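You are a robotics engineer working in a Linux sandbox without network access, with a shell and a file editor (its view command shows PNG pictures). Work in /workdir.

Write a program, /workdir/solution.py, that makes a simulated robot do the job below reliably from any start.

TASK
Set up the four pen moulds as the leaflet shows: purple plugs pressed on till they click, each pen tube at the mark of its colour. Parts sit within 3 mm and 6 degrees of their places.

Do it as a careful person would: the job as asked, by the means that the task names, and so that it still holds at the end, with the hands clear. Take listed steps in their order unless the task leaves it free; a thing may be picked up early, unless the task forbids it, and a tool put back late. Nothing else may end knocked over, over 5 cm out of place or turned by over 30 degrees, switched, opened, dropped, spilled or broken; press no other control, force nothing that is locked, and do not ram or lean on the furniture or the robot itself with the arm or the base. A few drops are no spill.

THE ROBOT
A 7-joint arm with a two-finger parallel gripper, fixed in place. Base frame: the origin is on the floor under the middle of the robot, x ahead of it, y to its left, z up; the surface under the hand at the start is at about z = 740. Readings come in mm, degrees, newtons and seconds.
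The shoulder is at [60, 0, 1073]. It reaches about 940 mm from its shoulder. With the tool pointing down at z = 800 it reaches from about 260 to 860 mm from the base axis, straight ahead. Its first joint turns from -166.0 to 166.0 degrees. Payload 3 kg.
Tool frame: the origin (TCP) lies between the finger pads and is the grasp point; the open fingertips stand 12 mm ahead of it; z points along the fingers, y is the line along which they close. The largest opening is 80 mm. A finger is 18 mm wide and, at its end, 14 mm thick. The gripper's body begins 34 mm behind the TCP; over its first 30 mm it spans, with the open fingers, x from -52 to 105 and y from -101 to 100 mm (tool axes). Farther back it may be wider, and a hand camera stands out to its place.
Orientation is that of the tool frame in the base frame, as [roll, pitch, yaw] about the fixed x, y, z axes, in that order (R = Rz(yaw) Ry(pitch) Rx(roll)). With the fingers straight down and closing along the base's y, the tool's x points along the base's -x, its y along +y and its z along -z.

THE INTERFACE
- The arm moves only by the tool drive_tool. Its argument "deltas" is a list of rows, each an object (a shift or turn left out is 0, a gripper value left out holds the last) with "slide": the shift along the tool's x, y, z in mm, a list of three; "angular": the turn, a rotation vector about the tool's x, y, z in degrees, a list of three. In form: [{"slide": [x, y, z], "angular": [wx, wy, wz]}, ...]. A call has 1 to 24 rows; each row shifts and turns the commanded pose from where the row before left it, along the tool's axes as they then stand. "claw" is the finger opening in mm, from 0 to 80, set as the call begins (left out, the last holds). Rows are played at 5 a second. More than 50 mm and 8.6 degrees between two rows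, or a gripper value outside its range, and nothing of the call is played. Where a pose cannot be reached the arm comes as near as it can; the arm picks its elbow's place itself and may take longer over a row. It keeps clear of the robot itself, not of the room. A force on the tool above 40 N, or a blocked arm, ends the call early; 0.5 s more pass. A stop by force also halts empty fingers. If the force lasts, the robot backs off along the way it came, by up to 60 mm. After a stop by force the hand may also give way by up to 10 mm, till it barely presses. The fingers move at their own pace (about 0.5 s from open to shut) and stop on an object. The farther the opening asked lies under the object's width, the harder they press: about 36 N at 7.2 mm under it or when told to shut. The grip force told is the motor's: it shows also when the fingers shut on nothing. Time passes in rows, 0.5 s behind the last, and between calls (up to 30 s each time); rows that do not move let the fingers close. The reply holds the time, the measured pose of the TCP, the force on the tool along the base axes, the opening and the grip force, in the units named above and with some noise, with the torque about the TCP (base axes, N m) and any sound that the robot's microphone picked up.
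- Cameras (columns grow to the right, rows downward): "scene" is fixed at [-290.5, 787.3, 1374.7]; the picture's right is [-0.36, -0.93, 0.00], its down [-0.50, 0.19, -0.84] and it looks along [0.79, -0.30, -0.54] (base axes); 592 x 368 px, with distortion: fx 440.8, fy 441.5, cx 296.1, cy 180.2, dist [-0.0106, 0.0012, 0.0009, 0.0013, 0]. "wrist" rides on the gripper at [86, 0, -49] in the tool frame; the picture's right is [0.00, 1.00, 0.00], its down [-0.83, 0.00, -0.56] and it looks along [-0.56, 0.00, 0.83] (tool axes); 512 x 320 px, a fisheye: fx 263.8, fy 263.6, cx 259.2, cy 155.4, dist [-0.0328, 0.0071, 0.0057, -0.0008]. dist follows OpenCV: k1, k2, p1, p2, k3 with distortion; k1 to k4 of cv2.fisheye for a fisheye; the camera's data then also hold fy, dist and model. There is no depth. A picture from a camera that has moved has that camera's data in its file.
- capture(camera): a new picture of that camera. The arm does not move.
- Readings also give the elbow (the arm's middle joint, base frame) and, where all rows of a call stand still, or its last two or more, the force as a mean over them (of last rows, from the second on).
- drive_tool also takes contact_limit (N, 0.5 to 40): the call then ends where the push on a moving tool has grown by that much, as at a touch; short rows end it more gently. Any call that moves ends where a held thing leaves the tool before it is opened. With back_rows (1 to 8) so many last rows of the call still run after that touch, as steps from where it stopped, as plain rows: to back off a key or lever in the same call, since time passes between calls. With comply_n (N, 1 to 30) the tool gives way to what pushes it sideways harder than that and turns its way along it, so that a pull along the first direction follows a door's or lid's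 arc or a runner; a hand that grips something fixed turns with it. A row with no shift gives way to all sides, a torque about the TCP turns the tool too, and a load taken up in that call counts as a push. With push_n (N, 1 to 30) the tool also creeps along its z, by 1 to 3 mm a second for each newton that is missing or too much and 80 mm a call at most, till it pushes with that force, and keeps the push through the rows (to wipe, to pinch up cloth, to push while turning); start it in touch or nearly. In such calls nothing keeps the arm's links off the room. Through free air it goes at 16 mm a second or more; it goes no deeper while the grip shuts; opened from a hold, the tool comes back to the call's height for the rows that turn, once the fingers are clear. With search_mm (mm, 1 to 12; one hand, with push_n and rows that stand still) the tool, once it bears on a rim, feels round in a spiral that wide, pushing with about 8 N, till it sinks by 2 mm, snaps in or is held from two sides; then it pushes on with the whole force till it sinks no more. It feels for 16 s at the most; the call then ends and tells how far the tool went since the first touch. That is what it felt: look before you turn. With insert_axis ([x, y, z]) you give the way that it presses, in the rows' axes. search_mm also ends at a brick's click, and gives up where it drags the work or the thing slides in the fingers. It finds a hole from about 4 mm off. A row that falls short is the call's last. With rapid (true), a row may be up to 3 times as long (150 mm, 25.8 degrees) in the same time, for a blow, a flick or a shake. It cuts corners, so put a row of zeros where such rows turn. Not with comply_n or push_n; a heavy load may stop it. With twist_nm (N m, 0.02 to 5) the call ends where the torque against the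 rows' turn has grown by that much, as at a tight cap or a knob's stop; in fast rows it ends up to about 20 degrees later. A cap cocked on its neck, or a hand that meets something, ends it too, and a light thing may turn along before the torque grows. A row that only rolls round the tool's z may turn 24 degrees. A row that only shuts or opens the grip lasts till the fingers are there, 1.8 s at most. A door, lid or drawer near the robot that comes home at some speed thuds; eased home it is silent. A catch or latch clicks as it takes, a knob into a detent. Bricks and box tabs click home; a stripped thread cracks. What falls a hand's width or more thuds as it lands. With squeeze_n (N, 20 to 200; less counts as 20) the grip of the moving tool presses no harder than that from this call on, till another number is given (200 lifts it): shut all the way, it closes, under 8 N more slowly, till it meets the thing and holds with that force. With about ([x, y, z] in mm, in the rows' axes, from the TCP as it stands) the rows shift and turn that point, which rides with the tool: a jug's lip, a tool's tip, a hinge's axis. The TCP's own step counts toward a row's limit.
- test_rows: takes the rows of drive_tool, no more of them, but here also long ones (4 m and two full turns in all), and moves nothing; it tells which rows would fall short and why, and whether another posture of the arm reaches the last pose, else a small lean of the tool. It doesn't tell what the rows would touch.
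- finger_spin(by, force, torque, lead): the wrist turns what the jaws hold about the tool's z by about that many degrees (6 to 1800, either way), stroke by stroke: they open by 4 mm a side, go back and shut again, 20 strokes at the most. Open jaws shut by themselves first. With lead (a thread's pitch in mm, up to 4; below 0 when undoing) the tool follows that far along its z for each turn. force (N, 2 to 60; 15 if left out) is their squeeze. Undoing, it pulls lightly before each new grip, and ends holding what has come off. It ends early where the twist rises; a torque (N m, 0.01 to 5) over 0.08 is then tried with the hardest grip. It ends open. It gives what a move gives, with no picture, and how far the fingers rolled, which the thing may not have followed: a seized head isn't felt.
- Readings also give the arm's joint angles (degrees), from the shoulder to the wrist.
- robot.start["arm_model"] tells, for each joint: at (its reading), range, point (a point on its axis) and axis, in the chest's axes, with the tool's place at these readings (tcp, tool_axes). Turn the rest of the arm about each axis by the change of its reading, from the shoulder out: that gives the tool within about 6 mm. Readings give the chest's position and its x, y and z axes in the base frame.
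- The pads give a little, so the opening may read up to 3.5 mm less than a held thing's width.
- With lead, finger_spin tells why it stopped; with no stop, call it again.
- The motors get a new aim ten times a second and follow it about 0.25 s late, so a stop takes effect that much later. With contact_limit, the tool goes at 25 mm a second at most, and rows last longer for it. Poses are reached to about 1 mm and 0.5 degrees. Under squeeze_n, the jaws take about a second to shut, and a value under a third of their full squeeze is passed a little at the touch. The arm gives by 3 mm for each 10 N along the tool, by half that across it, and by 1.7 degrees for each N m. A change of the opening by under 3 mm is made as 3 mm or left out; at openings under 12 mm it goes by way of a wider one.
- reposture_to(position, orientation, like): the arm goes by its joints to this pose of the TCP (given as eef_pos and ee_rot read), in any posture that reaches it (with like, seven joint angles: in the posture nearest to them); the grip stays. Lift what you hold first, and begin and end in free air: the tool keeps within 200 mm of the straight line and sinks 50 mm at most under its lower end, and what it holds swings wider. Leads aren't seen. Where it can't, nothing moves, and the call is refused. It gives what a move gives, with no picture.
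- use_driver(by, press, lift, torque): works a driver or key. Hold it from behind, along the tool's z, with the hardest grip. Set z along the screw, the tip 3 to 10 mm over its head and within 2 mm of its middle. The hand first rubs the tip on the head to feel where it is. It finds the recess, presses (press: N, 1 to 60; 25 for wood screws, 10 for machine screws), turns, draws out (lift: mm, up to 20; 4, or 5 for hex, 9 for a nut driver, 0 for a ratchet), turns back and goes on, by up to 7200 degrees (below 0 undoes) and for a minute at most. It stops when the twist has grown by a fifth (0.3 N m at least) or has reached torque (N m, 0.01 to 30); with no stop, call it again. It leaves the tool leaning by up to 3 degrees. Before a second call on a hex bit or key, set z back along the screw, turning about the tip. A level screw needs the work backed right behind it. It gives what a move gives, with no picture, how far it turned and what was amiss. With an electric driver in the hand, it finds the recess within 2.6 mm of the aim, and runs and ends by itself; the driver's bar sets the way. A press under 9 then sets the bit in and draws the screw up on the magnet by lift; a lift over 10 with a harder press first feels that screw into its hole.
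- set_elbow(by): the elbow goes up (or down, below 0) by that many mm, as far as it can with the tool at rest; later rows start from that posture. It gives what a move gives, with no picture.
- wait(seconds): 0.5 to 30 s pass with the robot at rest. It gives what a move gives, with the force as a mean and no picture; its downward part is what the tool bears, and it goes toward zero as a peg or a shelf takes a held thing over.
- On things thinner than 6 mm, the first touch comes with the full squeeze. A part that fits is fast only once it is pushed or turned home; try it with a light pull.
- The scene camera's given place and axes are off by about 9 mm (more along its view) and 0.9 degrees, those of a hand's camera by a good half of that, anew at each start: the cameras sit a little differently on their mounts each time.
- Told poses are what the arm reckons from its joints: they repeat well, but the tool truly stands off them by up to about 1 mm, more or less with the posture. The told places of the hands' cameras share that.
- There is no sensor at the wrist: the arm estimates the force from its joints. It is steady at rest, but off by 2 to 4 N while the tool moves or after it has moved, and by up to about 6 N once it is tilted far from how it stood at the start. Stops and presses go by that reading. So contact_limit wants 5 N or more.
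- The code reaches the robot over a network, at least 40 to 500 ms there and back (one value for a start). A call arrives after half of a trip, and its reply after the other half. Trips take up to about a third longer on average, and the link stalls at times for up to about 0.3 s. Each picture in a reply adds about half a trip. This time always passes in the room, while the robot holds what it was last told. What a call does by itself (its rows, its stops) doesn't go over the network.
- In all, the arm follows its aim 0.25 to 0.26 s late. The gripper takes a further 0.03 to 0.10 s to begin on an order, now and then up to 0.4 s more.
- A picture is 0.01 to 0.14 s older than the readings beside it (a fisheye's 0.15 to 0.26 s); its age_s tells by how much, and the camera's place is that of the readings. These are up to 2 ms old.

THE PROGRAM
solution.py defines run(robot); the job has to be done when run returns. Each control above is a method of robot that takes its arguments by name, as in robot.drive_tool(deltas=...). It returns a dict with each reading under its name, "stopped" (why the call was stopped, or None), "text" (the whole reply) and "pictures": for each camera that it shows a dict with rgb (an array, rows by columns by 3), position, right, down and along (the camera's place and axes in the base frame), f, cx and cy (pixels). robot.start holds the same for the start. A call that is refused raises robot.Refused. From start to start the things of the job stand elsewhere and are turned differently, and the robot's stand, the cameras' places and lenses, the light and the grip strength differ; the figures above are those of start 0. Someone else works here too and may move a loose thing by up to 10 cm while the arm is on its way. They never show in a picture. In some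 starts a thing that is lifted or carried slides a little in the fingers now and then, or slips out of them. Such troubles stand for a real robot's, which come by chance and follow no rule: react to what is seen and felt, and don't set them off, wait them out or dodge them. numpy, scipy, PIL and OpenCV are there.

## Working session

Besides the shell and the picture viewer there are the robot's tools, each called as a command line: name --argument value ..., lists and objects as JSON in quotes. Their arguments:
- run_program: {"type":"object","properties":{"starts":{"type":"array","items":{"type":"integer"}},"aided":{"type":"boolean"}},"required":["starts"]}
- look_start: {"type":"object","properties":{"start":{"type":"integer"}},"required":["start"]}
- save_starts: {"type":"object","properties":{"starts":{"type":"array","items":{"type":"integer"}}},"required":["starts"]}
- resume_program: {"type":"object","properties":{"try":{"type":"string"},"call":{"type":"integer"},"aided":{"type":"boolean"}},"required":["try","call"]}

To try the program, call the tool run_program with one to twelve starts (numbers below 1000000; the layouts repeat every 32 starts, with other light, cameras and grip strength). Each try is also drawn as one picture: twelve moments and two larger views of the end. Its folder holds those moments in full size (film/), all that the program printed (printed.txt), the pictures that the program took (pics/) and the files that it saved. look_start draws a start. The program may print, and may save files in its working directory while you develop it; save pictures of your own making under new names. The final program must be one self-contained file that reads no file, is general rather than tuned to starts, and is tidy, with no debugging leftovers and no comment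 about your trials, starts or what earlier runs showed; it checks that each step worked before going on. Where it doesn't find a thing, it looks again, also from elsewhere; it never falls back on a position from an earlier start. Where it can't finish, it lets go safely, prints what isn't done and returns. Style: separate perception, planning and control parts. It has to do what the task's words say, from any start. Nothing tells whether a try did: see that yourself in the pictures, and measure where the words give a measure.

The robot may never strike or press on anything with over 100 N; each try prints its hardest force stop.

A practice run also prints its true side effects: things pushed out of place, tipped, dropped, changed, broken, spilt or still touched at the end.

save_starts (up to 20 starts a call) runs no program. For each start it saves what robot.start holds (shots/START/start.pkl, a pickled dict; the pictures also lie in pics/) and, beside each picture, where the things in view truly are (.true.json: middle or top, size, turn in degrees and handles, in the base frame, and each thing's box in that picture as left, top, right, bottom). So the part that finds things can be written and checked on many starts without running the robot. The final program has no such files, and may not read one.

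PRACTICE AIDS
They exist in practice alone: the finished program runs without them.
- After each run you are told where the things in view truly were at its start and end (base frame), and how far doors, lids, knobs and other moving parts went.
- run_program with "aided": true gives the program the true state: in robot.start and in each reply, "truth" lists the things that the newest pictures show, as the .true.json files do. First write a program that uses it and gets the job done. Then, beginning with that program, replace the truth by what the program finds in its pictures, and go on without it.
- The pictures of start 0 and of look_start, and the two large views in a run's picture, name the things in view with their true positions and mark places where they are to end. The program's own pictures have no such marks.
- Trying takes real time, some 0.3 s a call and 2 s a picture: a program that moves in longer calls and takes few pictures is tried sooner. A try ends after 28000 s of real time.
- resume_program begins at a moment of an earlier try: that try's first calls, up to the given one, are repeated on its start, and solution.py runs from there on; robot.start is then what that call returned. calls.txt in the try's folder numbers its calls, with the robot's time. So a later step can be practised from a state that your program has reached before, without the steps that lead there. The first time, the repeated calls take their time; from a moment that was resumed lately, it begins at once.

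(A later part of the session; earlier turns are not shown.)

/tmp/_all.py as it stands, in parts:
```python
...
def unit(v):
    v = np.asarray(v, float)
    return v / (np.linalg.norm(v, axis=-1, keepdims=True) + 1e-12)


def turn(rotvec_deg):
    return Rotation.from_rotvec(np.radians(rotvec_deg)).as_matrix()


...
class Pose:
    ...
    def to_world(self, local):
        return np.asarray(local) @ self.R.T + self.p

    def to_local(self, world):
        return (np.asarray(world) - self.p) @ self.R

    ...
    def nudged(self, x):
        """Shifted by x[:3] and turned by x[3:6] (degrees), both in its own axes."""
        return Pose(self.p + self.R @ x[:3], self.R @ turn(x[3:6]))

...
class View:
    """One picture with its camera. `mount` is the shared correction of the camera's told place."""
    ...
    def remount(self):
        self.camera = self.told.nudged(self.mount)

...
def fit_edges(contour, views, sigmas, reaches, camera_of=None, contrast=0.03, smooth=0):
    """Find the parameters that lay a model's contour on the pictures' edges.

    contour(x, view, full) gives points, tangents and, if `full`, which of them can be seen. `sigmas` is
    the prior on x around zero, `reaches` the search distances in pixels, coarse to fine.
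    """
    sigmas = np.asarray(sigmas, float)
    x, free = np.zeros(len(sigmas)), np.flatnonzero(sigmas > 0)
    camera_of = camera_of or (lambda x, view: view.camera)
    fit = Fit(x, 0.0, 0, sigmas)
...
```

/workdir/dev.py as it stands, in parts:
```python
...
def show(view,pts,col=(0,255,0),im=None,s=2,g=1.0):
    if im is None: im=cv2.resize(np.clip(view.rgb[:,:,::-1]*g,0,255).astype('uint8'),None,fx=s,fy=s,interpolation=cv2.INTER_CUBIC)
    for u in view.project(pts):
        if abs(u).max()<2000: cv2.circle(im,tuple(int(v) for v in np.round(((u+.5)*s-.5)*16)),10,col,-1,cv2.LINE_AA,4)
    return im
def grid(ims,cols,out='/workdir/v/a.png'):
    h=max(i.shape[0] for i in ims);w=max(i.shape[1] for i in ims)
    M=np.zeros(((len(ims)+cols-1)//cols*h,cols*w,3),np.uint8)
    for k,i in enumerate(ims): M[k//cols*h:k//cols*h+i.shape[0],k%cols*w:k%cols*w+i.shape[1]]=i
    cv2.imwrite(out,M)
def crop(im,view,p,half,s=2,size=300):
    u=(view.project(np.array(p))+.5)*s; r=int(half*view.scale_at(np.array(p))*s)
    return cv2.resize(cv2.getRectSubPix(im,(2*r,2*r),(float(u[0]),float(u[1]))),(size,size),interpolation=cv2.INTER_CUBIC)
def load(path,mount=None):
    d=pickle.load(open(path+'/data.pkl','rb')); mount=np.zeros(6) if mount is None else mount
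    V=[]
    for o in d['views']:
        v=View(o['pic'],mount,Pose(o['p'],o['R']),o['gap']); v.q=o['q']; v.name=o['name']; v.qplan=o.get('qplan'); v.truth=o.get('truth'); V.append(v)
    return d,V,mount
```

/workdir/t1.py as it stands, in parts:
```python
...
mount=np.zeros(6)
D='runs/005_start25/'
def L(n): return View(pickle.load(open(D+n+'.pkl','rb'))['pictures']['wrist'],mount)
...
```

run_program --starts '[1,2,7,13,16,19,20,27,31,30]' --aided true

```text
start 1: the program ran to its end; ended at 81 s after 57 calls; force stops 0; side effects: none; picture: runs/008_start1/film.png
truly, at the start (base frame, mm): pen mould base middle [603.0, -79.0, 766.0], turned -174.0 degrees; pen tube middle [692.0, 260.0, 782.0], turned 34.0 degrees; top stopper middle [603.0, -437.0, 764.0], turned 74.0 degrees; clear sleeve middle [455.0, -390.0, 755.0], turned -95.0 degrees; pen tube middle [613.0, 268.0, 782.0], turned 117.0 degrees; top stopper middle [513.0, -308.0, 764.0], turned 179.0 degrees; clear sleeve middle [630.0, -521.0, 792.0], turned -29.0 degrees; pen tube middle [645.0, 190.0, 782.0], turned -3.0 degrees; top stopper middle [749.0, -200.0, 752.0], turned -173.0 degrees; clear sleeve middle [690.0, -457.0, 792.0], turned -152.0 degrees; pen tube middle [569.0, 204.0, 782.0], turned 166.0 degrees; top stopper middle [538.0, -524.0, 764.0], turned 82.0 degrees; clear sleeve middle [554.0, -457.0, 792.0], turned 172.0 degrees; foot plug middle [580.0, 108.0, 769.0], turned -34.0 degrees; foot plug middle [569.0, 33.0, 769.0], turned 135.0 degrees; foot plug middle [689.0, 94.0, 769.0], turned 40.0 degrees
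truly, at the end (base frame, mm): pen mould base middle [603.0, -79.0, 766.0], turned -174.0 degrees; pen tube middle [692.0, 260.0, 782.0], turned 34.0 degrees; top stopper middle [603.0, -437.0, 764.0], turned 74.0 degrees; clear sleeve middle [455.0, -390.0, 755.0], turned -95.0 degrees; pen tube middle [613.0, 268.0, 782.0], turned 117.0 degrees; top stopper middle [513.0, -308.0, 764.0], turned 179.0 degrees; clear sleeve middle [630.0, -521.0, 792.0], turned -29.0 degrees; pen tube middle [645.0, 190.0, 782.0], turned -3.0 degrees; top stopper middle [749.0, -200.0, 752.0], turned -173.0 degrees; clear sleeve middle [690.0, -457.0, 792.0], turned -152.0 degrees; pen tube middle [569.0, 204.0, 782.0], turned 166.0 degrees; top stopper middle [538.0, -524.0, 764.0], turned 82.0 degrees; clear sleeve middle [554.0, -457.0, 792.0], turned 172.0 degrees; foot plug middle [580.0, 108.0, 769.0], turned -34.0 degrees; foot plug middle [569.0, 33.0, 769.0], turned 135.0 degrees; foot plug middle [689.0, 94.0, 769.0], turned 40.0 degrees

start 2: the program ran to its end; ended at 68 s after 57 calls; force stops 0; side effects: none; picture: runs/008_start2/film.png
truly, at the start (base frame, mm): pen mould base middle [555.0, -35.0, 765.0], turned 6.0 degrees; pen tube middle [560.0, 308.0, 782.0], turned 77.0 degrees; top stopper middle [679.0, -372.0, 747.0], turned 84.0 degrees; clear sleeve middle [477.0, -377.0, 792.0], turned 179.0 degrees; pen tube middle [530.0, 408.0, 748.0], turned 179.0 degrees; top stopper middle [616.0, -403.0, 764.0], turned -17.0 degrees; clear sleeve middle [514.0, -433.0, 792.0], turned -33.0 degrees; pen tube middle [632.0, 278.0, 782.0], turned 37.0 degrees; top stopper middle [706.0, -260.0, 752.0], turned 27.0 degrees; clear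 sleeve middle [548.0, -167.0, 792.0], turned 147.0 degrees; pen tube middle [522.0, 280.0, 782.0], turned -45.0 degrees; top stopper middle [432.0, -206.0, 748.0], turned 91.0 degrees; clear sleeve middle [746.0, -455.0, 755.0], turned -136.0 degrees; foot plug middle [481.0, 232.0, 769.0], turned -90.0 degrees; foot plug middle [500.0, 153.0, 769.0], turned -52.0 degrees; foot plug middle [588.0, 211.0, 769.0], turned -174.0 degrees
truly, at the end (base frame, mm): pen mould base middle [555.0, -35.0, 765.0], turned 6.0 degrees; pen tube middle [560.0, 308.0, 782.0], turned 77.0 degrees; top stopper middle [679.0, -372.0, 747.0], turned 84.0 degrees; clear sleeve middle [477.0, -377.0, 792.0], turned 179.0 degrees; pen tube middle [530.0, 408.0, 748.0], turned 179.0 degrees; top stopper middle [616.0, -403.0, 764.0], turned -17.0 degrees; clear sleeve middle [514.0, -433.0, 792.0], turned -33.0 degrees; top stopper middle [706.0, -260.0, 752.0], turned 27.0 degrees; clear sleeve middle [548.0, -167.0, 792.0], turned 147.0 degrees; pen tube middle [522.0, 280.0, 782.0], turned -45.0 degrees; top stopper middle [432.0, -206.0, 748.0], turned 91.0 degrees; clear sleeve middle [746.0, -455.0, 755.0], turned -136.0 degrees; foot plug middle [481.0, 232.0, 769.0], turned -90.0 degrees; foot plug middle [500.0, 153.0, 769.0], turned -52.0 degrees; foot plug middle [588.0, 211.0, 769.0], turned -174.0 degrees; foot plug middle [598.0, 78.0, 769.0], turned 102.0 degrees

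start 7: the program ran to its end; ended at 78 s after 57 calls; force stops 0; side effects: none; picture: runs/008_start7/film.png
truly, at the start (base frame, mm): pen mould base middle [559.0, -12.0, 766.0], turned 26.0 degrees; pen tube middle [674.0, 387.0, 782.0], turned 132.0 degrees; top stopper middle [537.0, -304.0, 764.0], turned 61.0 degrees; clear sleeve middle [619.0, -337.0, 792.0], turned 67.0 degrees; pen tube middle [531.0, 458.0, 748.0], turned 2.0 degrees; top stopper middle [554.0, -171.0, 764.0], turned -52.0 degrees; clear sleeve middle [627.0, -471.0, 755.0], turned 0.0 degrees; pen tube middle [638.0, 326.0, 782.0], turned -19.0 degrees; top stopper middle [743.0, -139.0, 752.0], turned 127.0 degrees; clear sleeve middle [747.0, -201.0, 755.0], turned 93.0 degrees; pen tube middle [594.0, 321.0, 782.0], turned -90.0 degrees; top stopper middle [517.0, -178.0, 764.0], turned -142.0 degrees; clear sleeve middle [536.0, -358.0, 792.0], turned 51.0 degrees; foot plug middle [492.0, 219.0, 763.0], turned -153.0 degrees; foot plug middle [493.0, 152.0, 764.0], turned -88.0 degrees; foot plug middle [640.0, 246.0, 769.0], turned -151.0 degrees
truly, at the end (base frame, mm): pen mould base middle [559.0, -12.0, 766.0], turned 26.0 degrees; pen tube middle [674.0, 387.0, 782.0], turned 132.0 degrees; top stopper middle [537.0, -304.0, 764.0], turned 61.0 degrees; clear sleeve middle [619.0, -337.0, 792.0], turned 67.0 degrees; pen tube middle [531.0, 458.0, 748.0], turned 2.0 degrees; top stopper middle [554.0, -171.0, 764.0], turned -52.0 degrees; clear sleeve middle [627.0, -471.0, 755.0], turned 0.0 degrees; pen tube middle [638.0, 326.0, 782.0], turned -19.0 degrees; top stopper middle [743.0, -139.0, 752.0], turned 127.0 degrees; pen tube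 middle [594.0, 321.0, 782.0], turned -90.0 degrees; top stopper middle [517.0, -178.0, 764.0], turned -142.0 degrees; clear sleeve middle [536.0, -358.0, 792.0], turned 51.0 degrees; foot plug middle [492.0, 219.0, 763.0], turned -153.0 degrees; foot plug middle [493.0, 152.0, 764.0], turned -88.0 degrees; foot plug middle [640.0, 246.0, 769.0], turned -151.0 degrees; foot plug middle [658.0, 191.0, 769.0], turned 0.0 degrees

start 13: the program ran to its end; ended at 69 s after 57 calls; force stops 0; side effects: none; picture: runs/008_start13/film.png
truly, at the start (base frame, mm): pen mould base middle [553.0, 412.0, 766.0], turned -132.0 degrees; pen tube middle [246.0, 747.0, 782.0], turned -98.0 degrees; top stopper middle [801.0, 300.0, 747.0], turned -38.0 degrees; clear sleeve middle [673.0, 60.0, 754.0], turned -10.0 degrees; pen tube middle [135.0, 718.0, 782.0], turned -164.0 degrees; top stopper middle [347.0, 428.0, 752.0], turned -93.0 degrees; clear sleeve middle [558.0, 265.0, 792.0], turned -31.0 degrees; pen tube middle [274.0, 728.0, 782.0], turned -45.0 degrees; top stopper middle [539.0, 563.0, 747.0], turned -50.0 degrees; clear sleeve middle [721.0, 340.0, 792.0], turned -170.0 degrees; pen tube middle [183.0, 649.0, 782.0], turned -19.0 degrees; top stopper middle [687.0, 249.0, 764.0], turned 112.0 degrees; clear sleeve middle [682.0, 184.0, 792.0], turned -89.0 degrees; foot plug middle [217.0, 571.0, 769.0], turned -96.0 degrees; foot plug middle [256.0, 507.0, 763.0], turned -86.0 degrees; foot plug middle [320.0, 681.0, 769.0], turned 45.0 degrees
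truly, at the end (base frame, mm): pen mould base middle [553.0, 412.0, 766.0], turned -132.0 degrees; pen tube middle [246.0, 747.0, 782.0], turned -98.0 degrees; top stopper middle [801.0, 300.0, 747.0], turned -38.0 degrees; clear sleeve middle [673.0, 60.0, 754.0], turned -10.0 degrees; pen tube middle [135.0, 718.0, 782.0], turned -164.0 degrees; top stopper middle [347.0, 428.0, 752.0], turned -93.0 degrees; clear sleeve middle [558.0, 265.0, 792.0], turned -31.0 degrees; pen tube middle [274.0, 728.0, 782.0], turned -45.0 degrees; top stopper middle [539.0, 563.0, 747.0], turned -50.0 degrees; clear sleeve middle [721.0, 340.0, 792.0], turned -170.0 degrees; pen tube middle [183.0, 649.0, 782.0], turned -19.0 degrees; top stopper middle [687.0, 249.0, 764.0], turned 112.0 degrees; clear sleeve middle [682.0, 184.0, 792.0], turned -89.0 degrees; foot plug middle [217.0, 571.0, 769.0], turned -96.0 degrees; foot plug middle [256.0, 507.0, 763.0], turned -86.0 degrees; foot plug middle [320.0, 681.0, 769.0], turned 45.0 degrees

start 16: the program ran to its end; ended at 72 s after 57 calls; force stops 0; side effects: none; picture: runs/008_start16/film.png
truly, at the start (base frame, mm): pen mould base middle [543.0, -54.0, 766.0], turned 175.0 degrees; pen tube middle [676.0, 355.0, 782.0], turned 138.0 degrees; top stopper middle [624.0, -330.0, 764.0], turned -127.0 degrees; clear sleeve middle [527.0, -224.0, 792.0], turned -91.0 degrees; pen tube middle [601.0, 374.0, 782.0], turned 165.0 degrees; top stopper middle [584.0, -361.0, 764.0], turned 141.0 degrees; clear sleeve middle [756.0, -361.0, 754.0], turned -90.0 degrees; pen tube middle [658.0, 271.0, 782.0], turned -90.0 degrees; top stopper middle [705.0, -241.0, 764.0], turned -112.0 degrees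; clear sleeve middle [656.0, -419.0, 792.0], turned 165.0 degrees; pen tube middle [603.0, 304.0, 782.0], turned -99.0 degrees; top stopper middle [511.0, -135.0, 764.0], turned -89.0 degrees; clear sleeve middle [455.0, -340.0, 755.0], turned -90.0 degrees; foot plug middle [464.0, 204.0, 751.0], turned 74.0 degrees; foot plug middle [556.0, 65.0, 769.0], turned -142.0 degrees; foot plug middle [635.0, 223.0, 769.0], turned -78.0 degrees
truly, at the end (base frame, mm): pen mould base middle [543.0, -54.0, 766.0], turned 175.0 degrees; pen tube middle [676.0, 355.0, 782.0], turned 138.0 degrees; top stopper middle [624.0, -330.0, 764.0], turned -127.0 degrees; clear sleeve middle [527.0, -224.0, 792.0], turned -91.0 degrees; pen tube middle [601.0, 374.0, 782.0], turned 165.0 degrees; top stopper middle [584.0, -361.0, 764.0], turned 141.0 degrees; pen tube middle [658.0, 271.0, 782.0], turned -90.0 degrees; clear sleeve middle [656.0, -419.0, 792.0], turned 165.0 degrees; pen tube middle [603.0, 304.0, 782.0], turned -99.0 degrees; top stopper middle [511.0, -135.0, 764.0], turned -89.0 degrees; clear sleeve middle [455.0, -340.0, 755.0], turned -90.0 degrees; foot plug middle [464.0, 204.0, 751.0], turned 74.0 degrees; foot plug middle [556.0, 65.0, 769.0], turned -142.0 degrees; foot plug middle [635.0, 223.0, 769.0], turned -78.0 degrees; foot plug middle [667.0, 84.0, 769.0], turned 132.0 degrees; black work board middle [606.0, -42.0, 752.0], turned -90.0 degrees

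start 19: the program ran to its end; ended at 71 s after 57 calls; force stops 0; side effects: none; picture: runs/008_start19/film.png
truly, at the start (base frame, mm): pen mould base middle [520.0, 297.0, 767.0], turned -27.0 degrees; pen tube middle [327.0, 678.0, 782.0], turned -45.0 degrees; top stopper middle [852.0, 44.0, 747.0], turned -131.0 degrees; clear sleeve middle [889.0, 32.0, 755.0], turned 37.0 degrees; pen tube middle [249.0, 561.0, 782.0], turned -104.0 degrees; top stopper middle [617.0, 144.0, 747.0], turned 138.0 degrees; clear sleeve middle [758.0, 119.0, 792.0], turned -158.0 degrees; pen tube middle [343.0, 632.0, 782.0], turned 99.0 degrees; top stopper middle [694.0, 428.0, 752.0], turned 70.0 degrees; clear sleeve middle [840.0, 223.0, 792.0], turned -139.0 degrees; pen tube middle [316.0, 516.0, 782.0], turned -65.0 degrees; top stopper middle [789.0, 277.0, 764.0], turned 170.0 degrees; clear sleeve middle [831.0, 128.0, 792.0], turned -161.0 degrees; foot plug middle [306.0, 427.0, 752.0], turned -90.0 degrees; foot plug middle [397.0, 432.0, 769.0], turned -149.0 degrees; foot plug middle [405.0, 565.0, 769.0], turned 102.0 degrees
truly, at the end (base frame, mm): pen mould base middle [520.0, 297.0, 767.0], turned -27.0 degrees; pen tube middle [327.0, 678.0, 782.0], turned -45.0 degrees; top stopper middle [852.0, 44.0, 747.0], turned -131.0 degrees; clear sleeve middle [889.0, 32.0, 755.0], turned 37.0 degrees; pen tube middle [249.0, 561.0, 782.0], turned -104.0 degrees; top stopper middle [617.0, 144.0, 747.0], turned 138.0 degrees; clear sleeve middle [758.0, 119.0, 792.0], turned -158.0 degrees; pen tube middle [343.0, 632.0, 782.0], turned 99.0 degrees; top stopper middle [694.0, 428.0, 752.0], turned 70.0 degrees; clear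 sleeve middle [840.0, 223.0, 792.0], turned -139.0 degrees; pen tube middle [316.0, 516.0, 782.0], turned -65.0 degrees; top stopper middle [789.0, 277.0, 764.0], turned 170.0 degrees; clear sleeve middle [831.0, 128.0, 792.0], turned -161.0 degrees; foot plug middle [306.0, 427.0, 752.0], turned -90.0 degrees; foot plug middle [397.0, 432.0, 769.0], turned -149.0 degrees; foot plug middle [405.0, 565.0, 769.0], turned 102.0 degrees

start 20: the program ran to its end; ended at 84 s after 57 calls; force stops 0; side effects: none; picture: runs/008_start20/film.png
truly, at the start (base frame, mm): pen mould base middle [555.0, 396.0, 766.0], turned 50.0 degrees; pen tube middle [265.0, 748.0, 782.0], turned -125.0 degrees; top stopper middle [719.0, 155.0, 764.0], turned -41.0 degrees; clear sleeve middle [712.0, 208.0, 792.0], turned 168.0 degrees; pen tube middle [144.0, 719.0, 748.0], turned -128.0 degrees; top stopper middle [751.0, 127.0, 764.0], turned -55.0 degrees; clear sleeve middle [813.0, 190.0, 792.0], turned -92.0 degrees; pen tube middle [317.0, 719.0, 782.0], turned 92.0 degrees; top stopper middle [559.0, 519.0, 764.0], turned 171.0 degrees; clear sleeve middle [641.0, 279.0, 792.0], turned 122.0 degrees; pen tube middle [267.0, 698.0, 782.0], turned -119.0 degrees; top stopper middle [781.0, 161.0, 764.0], turned 152.0 degrees; clear sleeve middle [862.0, 228.0, 792.0], turned -71.0 degrees; foot plug middle [301.0, 601.0, 769.0], turned -38.0 degrees; foot plug middle [375.0, 482.0, 769.0], turned 172.0 degrees; foot plug middle [382.0, 658.0, 769.0], turned -93.0 degrees
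truly, at the end (base frame, mm): pen mould base middle [555.0, 396.0, 766.0], turned 50.0 degrees; pen tube middle [265.0, 748.0, 782.0], turned -125.0 degrees; top stopper middle [719.0, 155.0, 764.0], turned -41.0 degrees; clear sleeve middle [712.0, 208.0, 792.0], turned 168.0 degrees; pen tube middle [144.0, 719.0, 748.0], turned -128.0 degrees; top stopper middle [751.0, 127.0, 764.0], turned -55.0 degrees; clear sleeve middle [813.0, 190.0, 792.0], turned -92.0 degrees; pen tube middle [317.0, 719.0, 782.0], turned 92.0 degrees; top stopper middle [559.0, 519.0, 764.0], turned 171.0 degrees; clear sleeve middle [641.0, 279.0, 792.0], turned 122.0 degrees; pen tube middle [267.0, 698.0, 782.0], turned -119.0 degrees; top stopper middle [781.0, 161.0, 764.0], turned 152.0 degrees; clear sleeve middle [862.0, 228.0, 792.0], turned -71.0 degrees; foot plug middle [301.0, 601.0, 769.0], turned -38.0 degrees; foot plug middle [375.0, 482.0, 769.0], turned 172.0 degrees; foot plug middle [382.0, 658.0, 769.0], turned -93.0 degrees

start 27: the program ran to its end; ended at 78 s after 57 calls; force stops 0; side effects: none; picture: runs/008_start27/film.png
truly, at the start (base frame, mm): pen mould base middle [600.0, 293.0, 767.0], turned -46.0 degrees; pen tube middle [349.0, 592.0, 782.0], turned -83.0 degrees; top stopper middle [497.0, 257.0, 747.0], turned -48.0 degrees; clear sleeve middle [734.0, 101.0, 792.0], turned 9.0 degrees; pen tube middle [276.0, 606.0, 748.0], turned -137.0 degrees; top stopper middle [595.0, 159.0, 748.0], turned 116.0 degrees; clear sleeve middle [858.0, 73.0, 792.0], turned -157.0 degrees; pen tube middle [450.0, 594.0, 782.0], turned -89.0 degrees; top stopper middle [687.0, 300.0, 764.0], turned 62.0 degrees; clear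 sleeve middle [785.0, -69.0, 755.0], turned 136.0 degrees; pen tube middle [387.0, 500.0, 782.0], turned -132.0 degrees; top stopper middle [909.0, 152.0, 764.0], turned -127.0 degrees; clear sleeve middle [908.0, 235.0, 754.0], turned -46.0 degrees; foot plug middle [429.0, 404.0, 769.0], turned 45.0 degrees; foot plug middle [481.0, 433.0, 769.0], turned 44.0 degrees; foot plug middle [472.0, 498.0, 769.0], turned -59.0 degrees
truly, at the end (base frame, mm): pen mould base middle [600.0, 293.0, 767.0], turned -46.0 degrees; top stopper middle [497.0, 257.0, 747.0], turned -48.0 degrees; clear sleeve middle [734.0, 101.0, 792.0], turned 9.0 degrees; pen tube middle [276.0, 606.0, 748.0], turned -137.0 degrees; top stopper middle [595.0, 159.0, 748.0], turned 116.0 degrees; clear sleeve middle [858.0, 73.0, 792.0], turned -157.0 degrees; top stopper middle [687.0, 300.0, 764.0], turned 62.0 degrees; clear sleeve middle [785.0, -69.0, 755.0], turned 136.0 degrees; pen tube middle [387.0, 500.0, 782.0], turned -132.0 degrees; top stopper middle [909.0, 152.0, 764.0], turned -127.0 degrees; clear sleeve middle [908.0, 235.0, 754.0], turned -46.0 degrees; foot plug middle [429.0, 404.0, 769.0], turned 45.0 degrees; foot plug middle [481.0, 433.0, 769.0], turned 44.0 degrees; foot plug middle [472.0, 498.0, 769.0], turned -59.0 degrees; foot plug middle [545.0, 483.0, 769.0], turned 127.0 degrees; black work board middle [618.0, 311.0, 752.0], turned -46.0 degrees

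start 31: the program ran to its end; ended at 65 s after 57 calls; force stops 0; side effects: none; picture: runs/008_start31/film.png
truly, at the start (base frame, mm): pen mould base middle [581.0, 8.0, 767.0], turned -90.0 degrees; pen tube middle [661.0, 458.0, 748.0], turned 0.0 degrees; top stopper middle [512.0, -421.0, 752.0], turned 165.0 degrees; clear sleeve middle [507.0, -179.0, 792.0], turned 156.0 degrees; pen tube middle [549.0, 437.0, 770.0], turned -60.0 degrees; top stopper middle [614.0, -363.0, 764.0], turned 71.0 degrees; clear sleeve middle [583.0, -313.0, 792.0], turned -23.0 degrees; pen tube middle [629.0, 351.0, 782.0], turned -105.0 degrees; top stopper middle [655.0, 27.0, 764.0], turned -71.0 degrees; clear sleeve middle [747.0, -151.0, 754.0], turned 94.0 degrees; pen tube middle [535.0, 333.0, 782.0], turned 40.0 degrees; top stopper middle [497.0, -69.0, 752.0], turned -8.0 degrees; clear sleeve middle [760.0, -342.0, 755.0], turned 90.0 degrees; foot plug middle [599.0, 290.0, 769.0], turned -17.0 degrees; foot plug middle [543.0, 212.0, 769.0], turned -6.0 degrees; foot plug middle [670.0, 294.0, 769.0], turned -17.0 degrees
truly, at the end (base frame, mm): pen mould base middle [581.0, 8.0, 767.0], turned -90.0 degrees; pen tube middle [661.0, 458.0, 748.0], turned 0.0 degrees; top stopper middle [512.0, -421.0, 752.0], turned 165.0 degrees; clear sleeve middle [507.0, -179.0, 792.0], turned 156.0 degrees; pen tube middle [549.0, 437.0, 770.0], turned -60.0 degrees; top stopper middle [614.0, -363.0, 764.0], turned 71.0 degrees; clear sleeve middle [583.0, -313.0, 792.0], turned -23.0 degrees; pen tube middle [629.0, 351.0, 782.0], turned -105.0 degrees; top stopper middle [655.0, 27.0, 764.0], turned -71.0 degrees; clear sleeve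 middle [747.0, -151.0, 754.0], turned 94.0 degrees; pen tube middle [535.0, 333.0, 782.0], turned 40.0 degrees; top stopper middle [497.0, -69.0, 752.0], turned -8.0 degrees; clear sleeve middle [760.0, -342.0, 755.0], turned 90.0 degrees; foot plug middle [599.0, 290.0, 769.0], turned -17.0 degrees; foot plug middle [543.0, 212.0, 769.0], turned -6.0 degrees; foot plug middle [670.0, 294.0, 769.0], turned -17.0 degrees

start 30: the program ran to its end; ended at 88 s after 57 calls; force stops 0; side effects: none; picture: runs/008_start30/film.png
truly, at the start (base frame, mm): pen mould base middle [470.0, 314.0, 765.0], turned 24.0 degrees; pen tube middle [342.0, 612.0, 782.0], turned 64.0 degrees; top stopper middle [742.0, 50.0, 764.0], turned 93.0 degrees; clear sleeve middle [759.0, 162.0, 792.0], turned -114.0 degrees; pen tube middle [286.0, 571.0, 782.0], turned -2.0 degrees; top stopper middle [670.0, 304.0, 764.0], turned -141.0 degrees; clear sleeve middle [617.0, 235.0, 792.0], turned 151.0 degrees; pen tube middle [380.0, 621.0, 782.0], turned -45.0 degrees; top stopper middle [656.0, 363.0, 764.0], turned 93.0 degrees; clear sleeve middle [804.0, 33.0, 792.0], turned -7.0 degrees; pen tube middle [255.0, 489.0, 748.0], turned -44.0 degrees; top stopper middle [677.0, 38.0, 747.0], turned 134.0 degrees; clear sleeve middle [873.0, 83.0, 792.0], turned -10.0 degrees; foot plug middle [381.0, 530.0, 769.0], turned 45.0 degrees; foot plug middle [354.0, 438.0, 769.0], turned -6.0 degrees; foot plug middle [427.0, 575.0, 769.0], turned 45.0 degrees
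truly, at the end (base frame, mm): pen mould base middle [470.0, 314.0, 765.0], turned 24.0 degrees; pen tube middle [342.0, 612.0, 782.0], turned 64.0 degrees; top stopper middle [742.0, 50.0, 764.0], turned 93.0 degrees; clear sleeve middle [759.0, 162.0, 792.0], turned -114.0 degrees; pen tube middle [286.0, 571.0, 782.0], turned -2.0 degrees; top stopper middle [670.0, 304.0, 764.0], turned -141.0 degrees; clear sleeve middle [617.0, 235.0, 792.0], turned 151.0 degrees; pen tube middle [380.0, 621.0, 782.0], turned -45.0 degrees; top stopper middle [656.0, 363.0, 764.0], turned 93.0 degrees; clear sleeve middle [804.0, 33.0, 792.0], turned -7.0 degrees; top stopper middle [677.0, 38.0, 747.0], turned 134.0 degrees; clear sleeve middle [873.0, 83.0, 792.0], turned -10.0 degrees; foot plug middle [381.0, 530.0, 769.0], turned 45.0 degrees; foot plug middle [354.0, 438.0, 769.0], turned -6.0 degrees; foot plug middle [427.0, 575.0, 769.0], turned 45.0 degrees; foot plug middle [474.0, 537.0, 769.0], turned -86.0 degrees
```

```bash
cd /workdir; cat > src/c_shapes.py <<'E'


# ======================================================================================================
# Perception: what the things look like
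# ======================================================================================================

class Shape:
    """A turned part. `profile` lists (radius, height) from the foot up; the origin is at half height."""

    def __init__(self, profile, bore=0.0, clear=False):
        self.radii, heights = np.array(profile, float).T
        self.length = heights[-1]
        self.heights = heights - self.length / 2
        self.half = self.length / 2
        self.radius = self.radii.max()
        self.bore, self.clear = bore, clear

    def radius_at(self, z):
        return np.interp(z, self.heights + np.arange(len(self.heights)) * 1e-6, self.radii, left=-1, right=-1)

    def contour(self, pose, eye, full=True, spacing=1.6):
        """Points and tangents of the edges seen from `eye`; with `full`, also which of them show."""
        cx, cy, cz = pose.to_local(eye)
        bearing, away = np.arctan2(cy, cx), np.hypot(cx, cy) + 1e-6
        points, tangents, always = [], [], []
        rims = [(r, z, self.clear) for r, z in zip(self.radii, self.heights)]
        rims += [(self.bore, z, self.clear or z * cz > 0) for z in (-self.half, self.half) if self.bore]
        for r, z, shown in rims:
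            a = bearing + np.linspace(0, 2 * np.pi, int(2 * np.pi * r / spacing), endpoint=False)
            points.append(np.stack([r * np.cos(a), r * np.sin(a), np.full_like(a, z)], 1))
            tangents.append(np.stack([-np.sin(a), np.cos(a), 0 * a], 1))
            always.append(np.full(len(a), shown))
        for i, side in itertools.product(np.flatnonzero(np.diff(self.heights) > 1), (-1, 1)):
            rise = self.heights[i + 1] - self.heights[i]
            slope = (self.radii[i + 1] - self.radii[i]) / rise
            up = np.linspace(0, rise, int(rise / spacing) + 2)[1:-1]
            a = bearing + side * np.arccos(np.clip((self.radii[i] + slope * (cz - self.heights[i])) / away, -1, 1))
            r = self.radii[i] + slope * up
            points.append(np.stack([r * np.cos(a), r * np.sin(a), self.heights[i] + up], 1))
            tangents.append(np.tile([slope * np.cos(a), slope * np.sin(a), 1], (len(up), 1)))
            always.append(np.full(len(up), self.clear))
        points, seen = np.vstack(points), np.concatenate(always)
        if full and not self.clear:
            reach = np.geomspace(0.7, max(self.length, 2 * self.radius), 16)
            rays = points[:, None] + np.r_[-reach, reach][:, None] * unit(points - (cx, cy, cz))[:, None]
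            seen |= ~self.holds(rays, -0.08).any(1)
        return pose.to_world(points), np.vstack(tangents) @ pose.R.T, seen

    def holds(self, local, margin=0.0):
        z = local[..., 2]
        radius = self.radius_at(np.clip(z, -self.half + 1e-3, self.half - 1e-3))
        return (np.abs(z) < self.half + margin) & (np.hypot(local[..., 0], local[..., 1]) < radius + margin)

    def surface(self, spacing=3.0):
        """Points all over the outside."""
        rings = [(self.radius_at(z), z) for z in np.arange(-self.half + 0.01, self.half, spacing)]
        rings += list(zip(self.radii, self.heights)) + [(0.1, -self.half), (0.1, self.half)]
        return np.array([(r * np.cos(a), r * np.sin(a), z) for r, z in rings
                         for a in np.linspace(0, 2 * np.pi, int(2 * np.pi * r / spacing) + 1, endpoint=False)])
E
cat > t3.py <<'E'
from dev import *
mount=np.array([-5.7,-1.35,5.1,.24,-.37,.15])
D='runs/005_start25/'
def L(n): return View(pickle.load(open(D+n+'.pkl','rb'))['pictures']['wrist'],mount)
ims=[]
def go(pre,c,make,n,z0=752):
    V=[L(f'{pre}{k}') for k in range(5)]
    # per-view xy offsets absorb kinematic error
    def pose(x,v):
        s=make(x[3:3+n]); i=V.index(v); return s,Pose(np.array([c[0],c[1],z0+s.half])+x[:3]+np.r_[x[3+n+2*i:5+n+2*i],0],np.eye(3))
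    s0=make(np.zeros(n))
    def contour(x,v,full):
        s,p=pose(x,v); return fixed(s,s0,p,v.camera.p,full)
    f=fit_edges(contour,V,[2,2,1]+[1]*n+[.5]*10,[5,4,3,2,2,1.5,1.5])
    s=make(f.x[3:3+n]); print(pre,f.x[:3],f.support,np.c_[s.radii,s.heights+s.half].tolist(),s.bore,f.spread[3:3+n])
    for v in V:
        P,T,ok=contour(f.x,v,True); ims.append(crop(show(v,P[ok],s=6,g=1.5),v,pose(f.x,v)[1].p,s.length*.5+10,6,340))
import builtins
def fixed(s,s0,p,eye,full):
    global int
    # freeze sample counts to those of s0
    rec=[]
    g=Shape.contour.__globals__
    g['int']=lambda v:(rec.append(builtins.int(v)),rec[-1])[1]; s0.contour(p,eye,False)
    it=iter(rec); g['int']=lambda v:next(it); r=s.contour(p,eye,full); g['int']=builtins.int
    return r
go('p',(597,295),lambda x:Shape([(17+x[0],0),(17+x[0],12+x[1]),(12+x[2],12+x[1]),(12+x[2],18+x[3]),(10.5+x[4],20+x[5]),(5.3+x[6],20+x[5]),(5.3+x[6],31+x[7]),(3.5+x[8],34+x[9])]),10)
go('s',(683,-2),lambda x:Shape([(3.5+x[0],0),(5.3+x[1],4+x[2]),(5.3+x[1],12+x[3]),(7.5+x[4],12+x[3]),(7.5+x[4],25+x[5])]),6)
go('t',(683,324),lambda x:Shape([(8+x[0],0),(8+x[0],60+x[1])],6+x[2]),3)
go('c',(617,-205),lambda x:Shape([(15+x[0],0),(15+x[0],80+x[1])],12.7+x[2],True),3)
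grid(ims,5)
names={}
for f in glob.glob('runs/00[78]*/data.pkl'):
    for v in pickle.load(open(f,'rb'))['views']:
        for t in v['truth']:
            if t['name'] not in('pen tube','top stopper','clear sleeve','foot plug','pen mould base'): names[(f[5:16],t['name'])]=t
for k,t in names.items(): print(k,t['centre'],t['size'],t['yaw'])
E
python3 t3.py | sed -E 's/([0-9]\.[0-9]{2})[0-9]+/\1/g'
```

```text
p [ 0.36 -0.02  0.31] 0.95 [[16.95, 0.0], [16.95, 11.32], [12.09, 11.32], [12.09, 17.88], [10.45, 20.01], [5.27, 20.01], [5.27, 30.55], [3.61, 34.24]] 0.0 [0.08 0.31 0.54 0.77 0.69 0.75 0.23 0.62 0.3  0.49]
s [ 0.24 -0.3  -0.17] 0.99 [[3.11, 0.0], [5.30, 4.27], [5.30, 11.48], [7.45, 11.48], [7.45, 24.64]] 0.0 [0.36 0.21 0.64 0.58 0.06 0.52]
t [ 0.44 -0.01  0.76] 0.93 [[7.44, 0.0], [7.44, 59.51]] 5.44 [0.05 0.39 0.07]
c [-0.03  0.33  0.34] 0.64 [[14.76, 0.0], [14.76, 79.98]] 12.41 [0.05 0.27 0.06]
('008_start7/', 'black work board') [606.0, 8.0, 752.0] [840.0, 200.0, 24.0] -90.0
('008_start31', 'black work board') [606.0, 8.0, 752.0] [840.0, 200.0, 24.0] -90.0
('008_start20', 'black work board') [528.0, 467.0, 752.0] [840.0, 200.0, 24.0] -44.0
```

View /workdir/v/a.png

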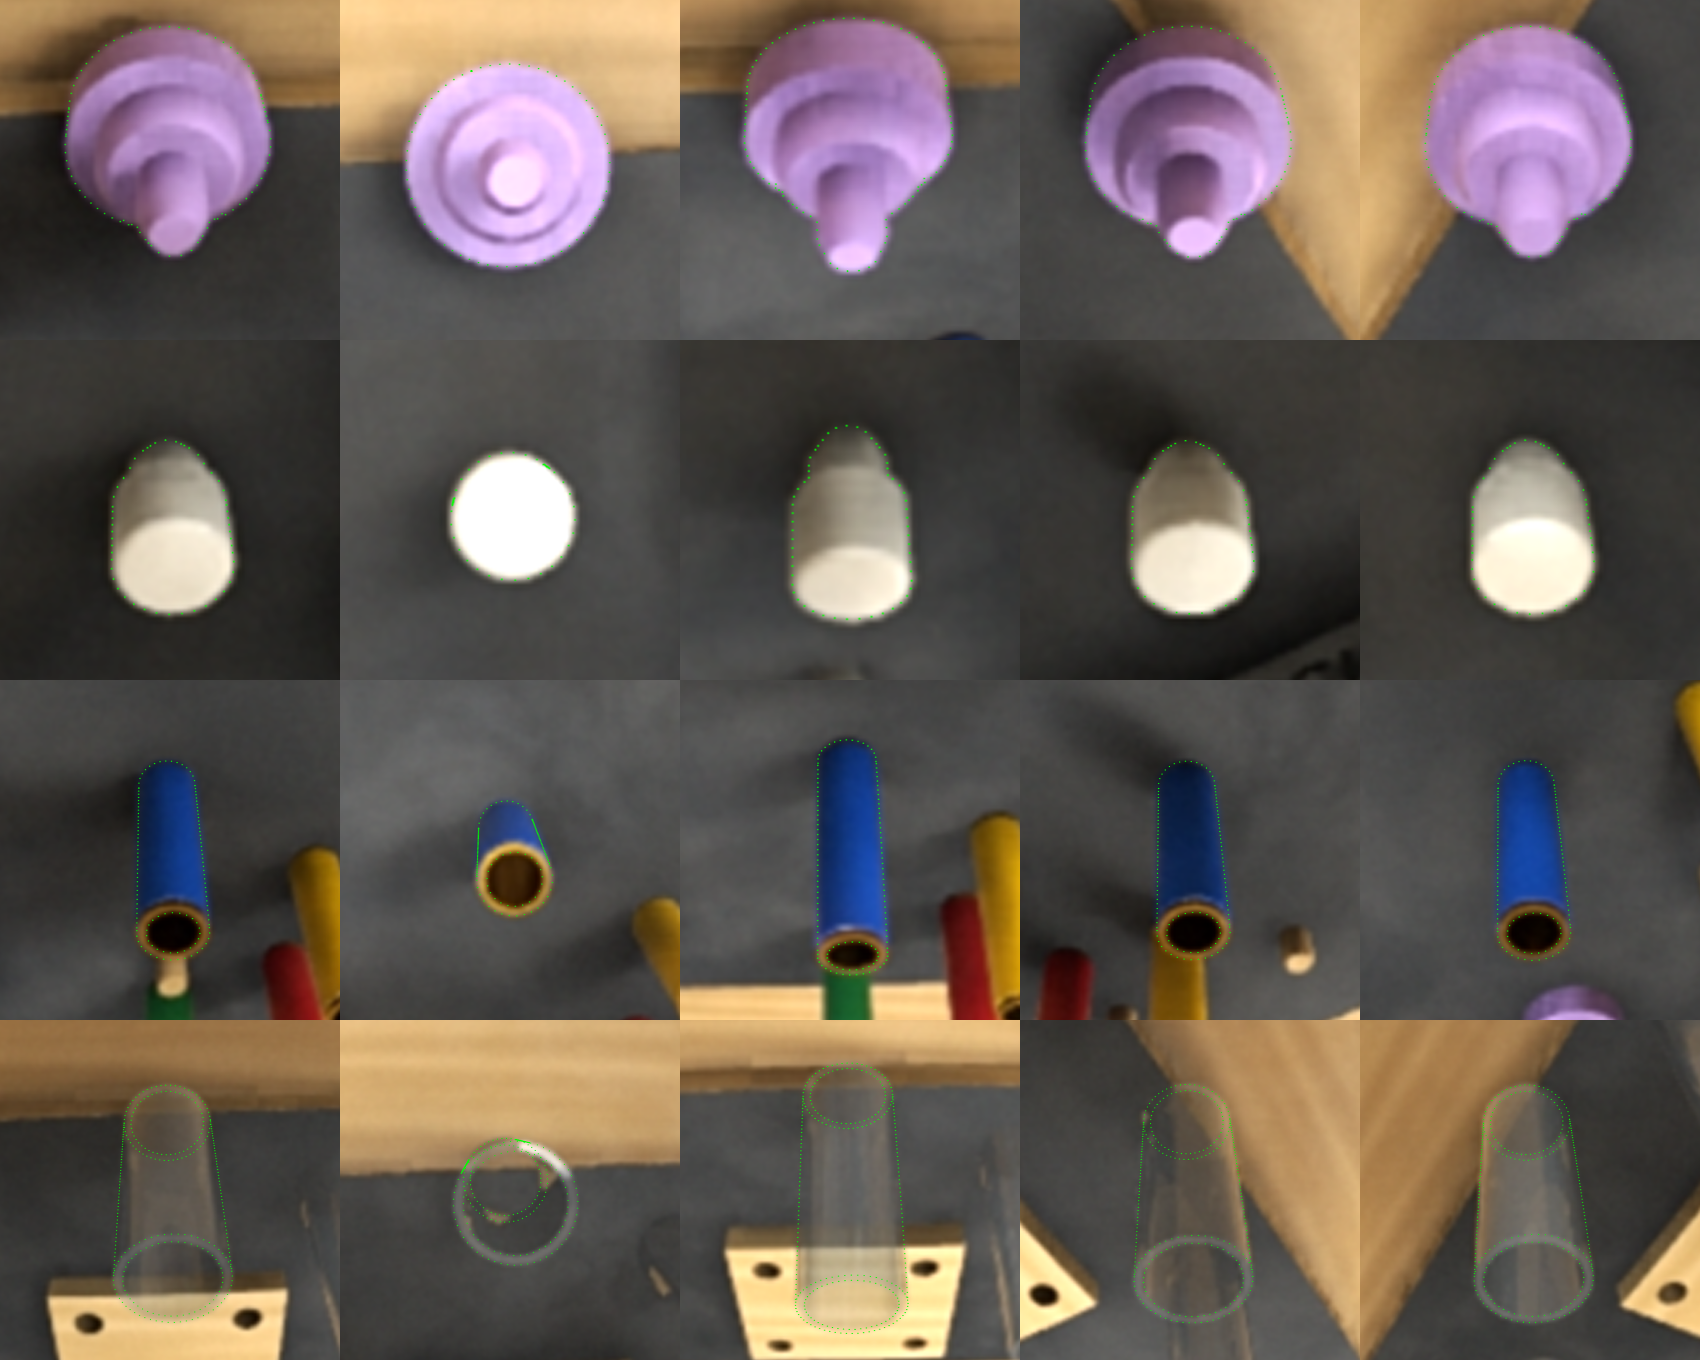

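```bash
cd /workdir; cat >> src/c_shapes.py <<'E'


SHAPES = {
    "plug": Shape([(17, 0), (17, 11.5), (12, 11.5), (12, 18), (10.5, 20), (5.2, 20), (5.2, 30.5), (3.6, 34)]),
    "tube": Shape([(7.5, 0), (7.5, 60)], bore=5.5),
    "stopper": Shape([(3.2, 0), (5.2, 4.3), (5.2, 11.8), (7.5, 11.8), (7.5, 25)]),
    "sleeve": Shape([(14.8, 0), (14.8, 80)], bore=12.4, clear=True),
}
PIN = Shape([(4.5, 0), (4.5, 6.5), (3.3, 8)])
COLOURS = ("red", "yellow", "green", "blue")

# The base, about the middle of its top face, with the red mark toward -x.
BASE_HALF = np.array([130.0, 45.0])
BASE_HEIGHT = 22.0
STATION_X = np.array([-93.0, -31.0, 31.0, 93.0])
MARK_Y, MARK_HALF, PIN_Y = -35.3, np.array([20.0, 9.0]), 10.0

# The work board, about the middle of its top face, with x across it and away from the robot.
BOARD_HALF = np.array([100.0, 420.0])
BOARD_HEIGHT = 12.0


def rectangle_edges(middle, half, counts):
    points, tangents = [], []
    for axis, side in itertools.product((0, 1), (-1, 1)):
        edge = np.zeros((counts[axis], 3))
        edge[:, axis] = middle[axis] + np.linspace(-1, 1, counts[axis]) * (half[axis] - 3)
        edge[:, 1 - axis] = middle[1 - axis] + side * half[1 - axis]
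        points.append(edge)
        tangents.append(np.tile(np.eye(3)[axis], (len(edge), 1)))
    return np.vstack(points), np.vstack(tangents)


BASE_EDGES = [np.vstack(lines) for lines in zip(
    rectangle_edges((0, 0), BASE_HALF - 0.6, (12, 8)),
    *(rectangle_edges((x, MARK_Y), MARK_HALF, (8, 6)) for x in STATION_X))]
E
cat > src/d1_fit.py <<'E'


# ======================================================================================================
# Perception: exact poses
# ======================================================================================================

def fit_part(shape, pose, views, sigmas=(3, 3, 3, 5, 5), reaches=(4, 3, 2, 1.5)):
    """Refine a part's pose on the pictures' edges. `sigmas` are in its own axes: shifts, then tilts."""
    def contour(x, view, full):
        return shape.contour(pose.nudged(np.r_[x, 0]), view.camera.p, full)

    fit = fit_edges(contour, views, sigmas, reaches, contrast=0.015 if shape.clear else 0.03,
                    smooth=5 if shape.clear else 0)
    return pose.nudged(np.r_[fit.x, 0]), fit


def fit_base(base, views, sigmas=(4, 4, 2, 2, 2, 3), reaches=(6, 4, 3, 2, 2), calibrate=False):
    """Refine the base's pose on its marks and rim; with `calibrate`, the camera's mount along with it."""
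    def contour(x, view, full):
        pose = base.nudged(x[:6])
        return pose.to_world(BASE_EDGES[0]), BASE_EDGES[1] @ pose.R.T, np.ones(len(BASE_EDGES[0]), bool)

    def camera_of(x, view):
        return view.told.nudged(view.mount + x[6:]) if calibrate else view.camera

    fit = fit_edges(contour, views, list(sigmas) + [5, 5, 8, 1, 1, 1] * calibrate, reaches, camera_of)
    return base.nudged(fit.x[:6]), fit
E
cat >> dev.py <<'E'
def tcal(path):
    d,V,mount=load(path)
    t=[t for t in d['start']['truth'] if t['name']=='pen mould base'][0]
    B=Pose(np.array(t['centre'])+[0,0,7],turn([0,0,t['yaw']]))
    W=[v for v in V if np.linalg.norm(v.told.p-B.p)<380]
    B,f=fit_base(B,W,reaches=(16,12,8,6,4,3,2,2),calibrate=True); mount+=f.x[6:]
    for v in V: v.remount()
    return d,V,mount,B,f
E
cat > t4.py <<'E'
from dev import *
A=[]
for run in sorted(glob.glob('runs/00[78]*')):
    d,V,mount,B,f=tcal(run)
    o=[]
    for x in STATION_X:
        p,g=fit_part(PIN,B@Pose(np.array([x,PIN_Y,4]),np.eye(3)),[v for v in V if v.name=='c'],(2,2,1,0,0),(3,2,2,1.5)); o+=list(B.to_local(p.p))
    A.append(o); print(run[5:],mount,round(f.support,2),B.p,B.axis.round(3)*57.3,np.array(o).round(1))
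print(np.median(A,0))
E
python3 t4.py
```

```text
007_start10 [ 1.62 -1.14 -1.96  0.07  0.16  0.24] 0.93 [581.34 380.45 772.55] [-0.17 -0.29 57.3 ] [-92.6   8.2   4.4 -30.8   8.    4.2  31.2   8.    4.1  92.9   7.7   4.3]
007_start25 [-5.74 -1.45  5.24  0.25 -0.35  0.17] 0.95 [655.44  79.72 772.34] [-0.74  0.17 57.3 ] [-93.1   7.7   4.3 -30.9   7.8   4.2  30.9   7.8   4.2  93.    7.9   4.2]
007_start8 [  0.58   0.32 -12.31  -0.35   0.47  -0.36] 0.94 [370.42 521.39 773.39] [-0.29 -0.29 57.3 ] [-92.9   8.2   4.3 -30.9   8.2   4.1  31.3   8.1   4.   93.1   8.1   4. ]
008_start1 [ 2.89 -7.85  1.33 -0.43  0.34  0.47] 0.87 [601.87 -79.14 772.54] [-0.52  0.   57.3 ] [-93.1   8.4   4.  -31.    8.4   4.   31.    8.4   3.9  93.1   8.3   4. ]
008_start13 [ 2.6  -0.89 -2.08 -0.25  0.09  0.22] 0.86 [552.98 411.55 773.03] [ 0.34  0.52 57.3 ] [-93.1   8.5   4.  -31.2   8.5   3.9  31.1   8.3   4.   92.9   8.5   4. ]
008_start16 [-0.4   1.16 -1.15 -0.49  0.44  0.23] 0.92 [543.21 -54.1  771.78] [-0.8  -0.06 57.3 ] [-92.8   8.6   4.4 -30.8   8.4   4.2  30.9   8.2   3.9  93.    8.4   3.9]
008_start19 [ 2.37 -3.46  1.76 -0.78 -0.    0.21] 0.93 [519.93 296.85 773.15] [-0.06  0.11 57.3 ] [-92.6   7.9   4.4 -30.6   8.4   3.9  31.4   8.4   3.8  93.3   7.9   4. ]
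008_start2 [-1.31  2.5  -4.29 -0.42 -0.02  0.25] 0.92 [555.13 -34.7  771.6 ] [-0.    0.06 57.3 ] [-93.3   8.    3.9 -30.9   7.9   3.8  31.2   8.    3.9  93.    8.1   4. ]
008_start20 [-0.64 -2.64 -4.04 -0.26  0.06  0.06] 0.92 [554.6  395.76 772.1 ] [-0.17 -0.63 57.3 ] [-93.3   8.4   3.8 -31.1   8.2   3.5  30.9   8.4   3.7  93.    8.2   3.8]
008_start27 [-5.01 -0.09  4.07 -0.29  0.13 -0.  ] 0.93 [599.03 293.87 772.82] [-0.06 -0.17 57.3 ] [-92.7   8.2   4.5 -30.6   8.1   4.2  30.9   8.4   4.   92.9   7.7   4.2]
008_start30 [ 0.24 -0.75 -1.96 -0.48  0.06  0.5 ] 0.92 [469.54 312.57 771.19] [-3.09 -3.32 57.13] [-93.2   8.2   4.1 -30.8   8.4   3.7  31.    8.5   3.7  93.3   8.6   3.7]
008_start31 [-2.98  3.64  9.19 -0.14  0.1  -0.29] 0.9 [580.93   7.22 773.63] [ 0.11  0.   57.3 ] [-92.6   7.9   4.3 -30.7   8.1   4.2  31.4   8.4   3.8  93.4   8.6   3.7]
008_start7 [-8.51  4.33 -0.19 -0.91  0.5  -0.22] 0.91 [558.86 -11.6  772.65] [-0.8  -0.29 57.3 ] [-93.3   7.9   3.9 -31.2   8.1   3.8  31.    8.    3.9  92.9   8.2   3.9]
[-93.07   8.2    4.26 -30.86   8.17   3.97  31.03   8.34   3.89  92.98   8.22   4.01]
```

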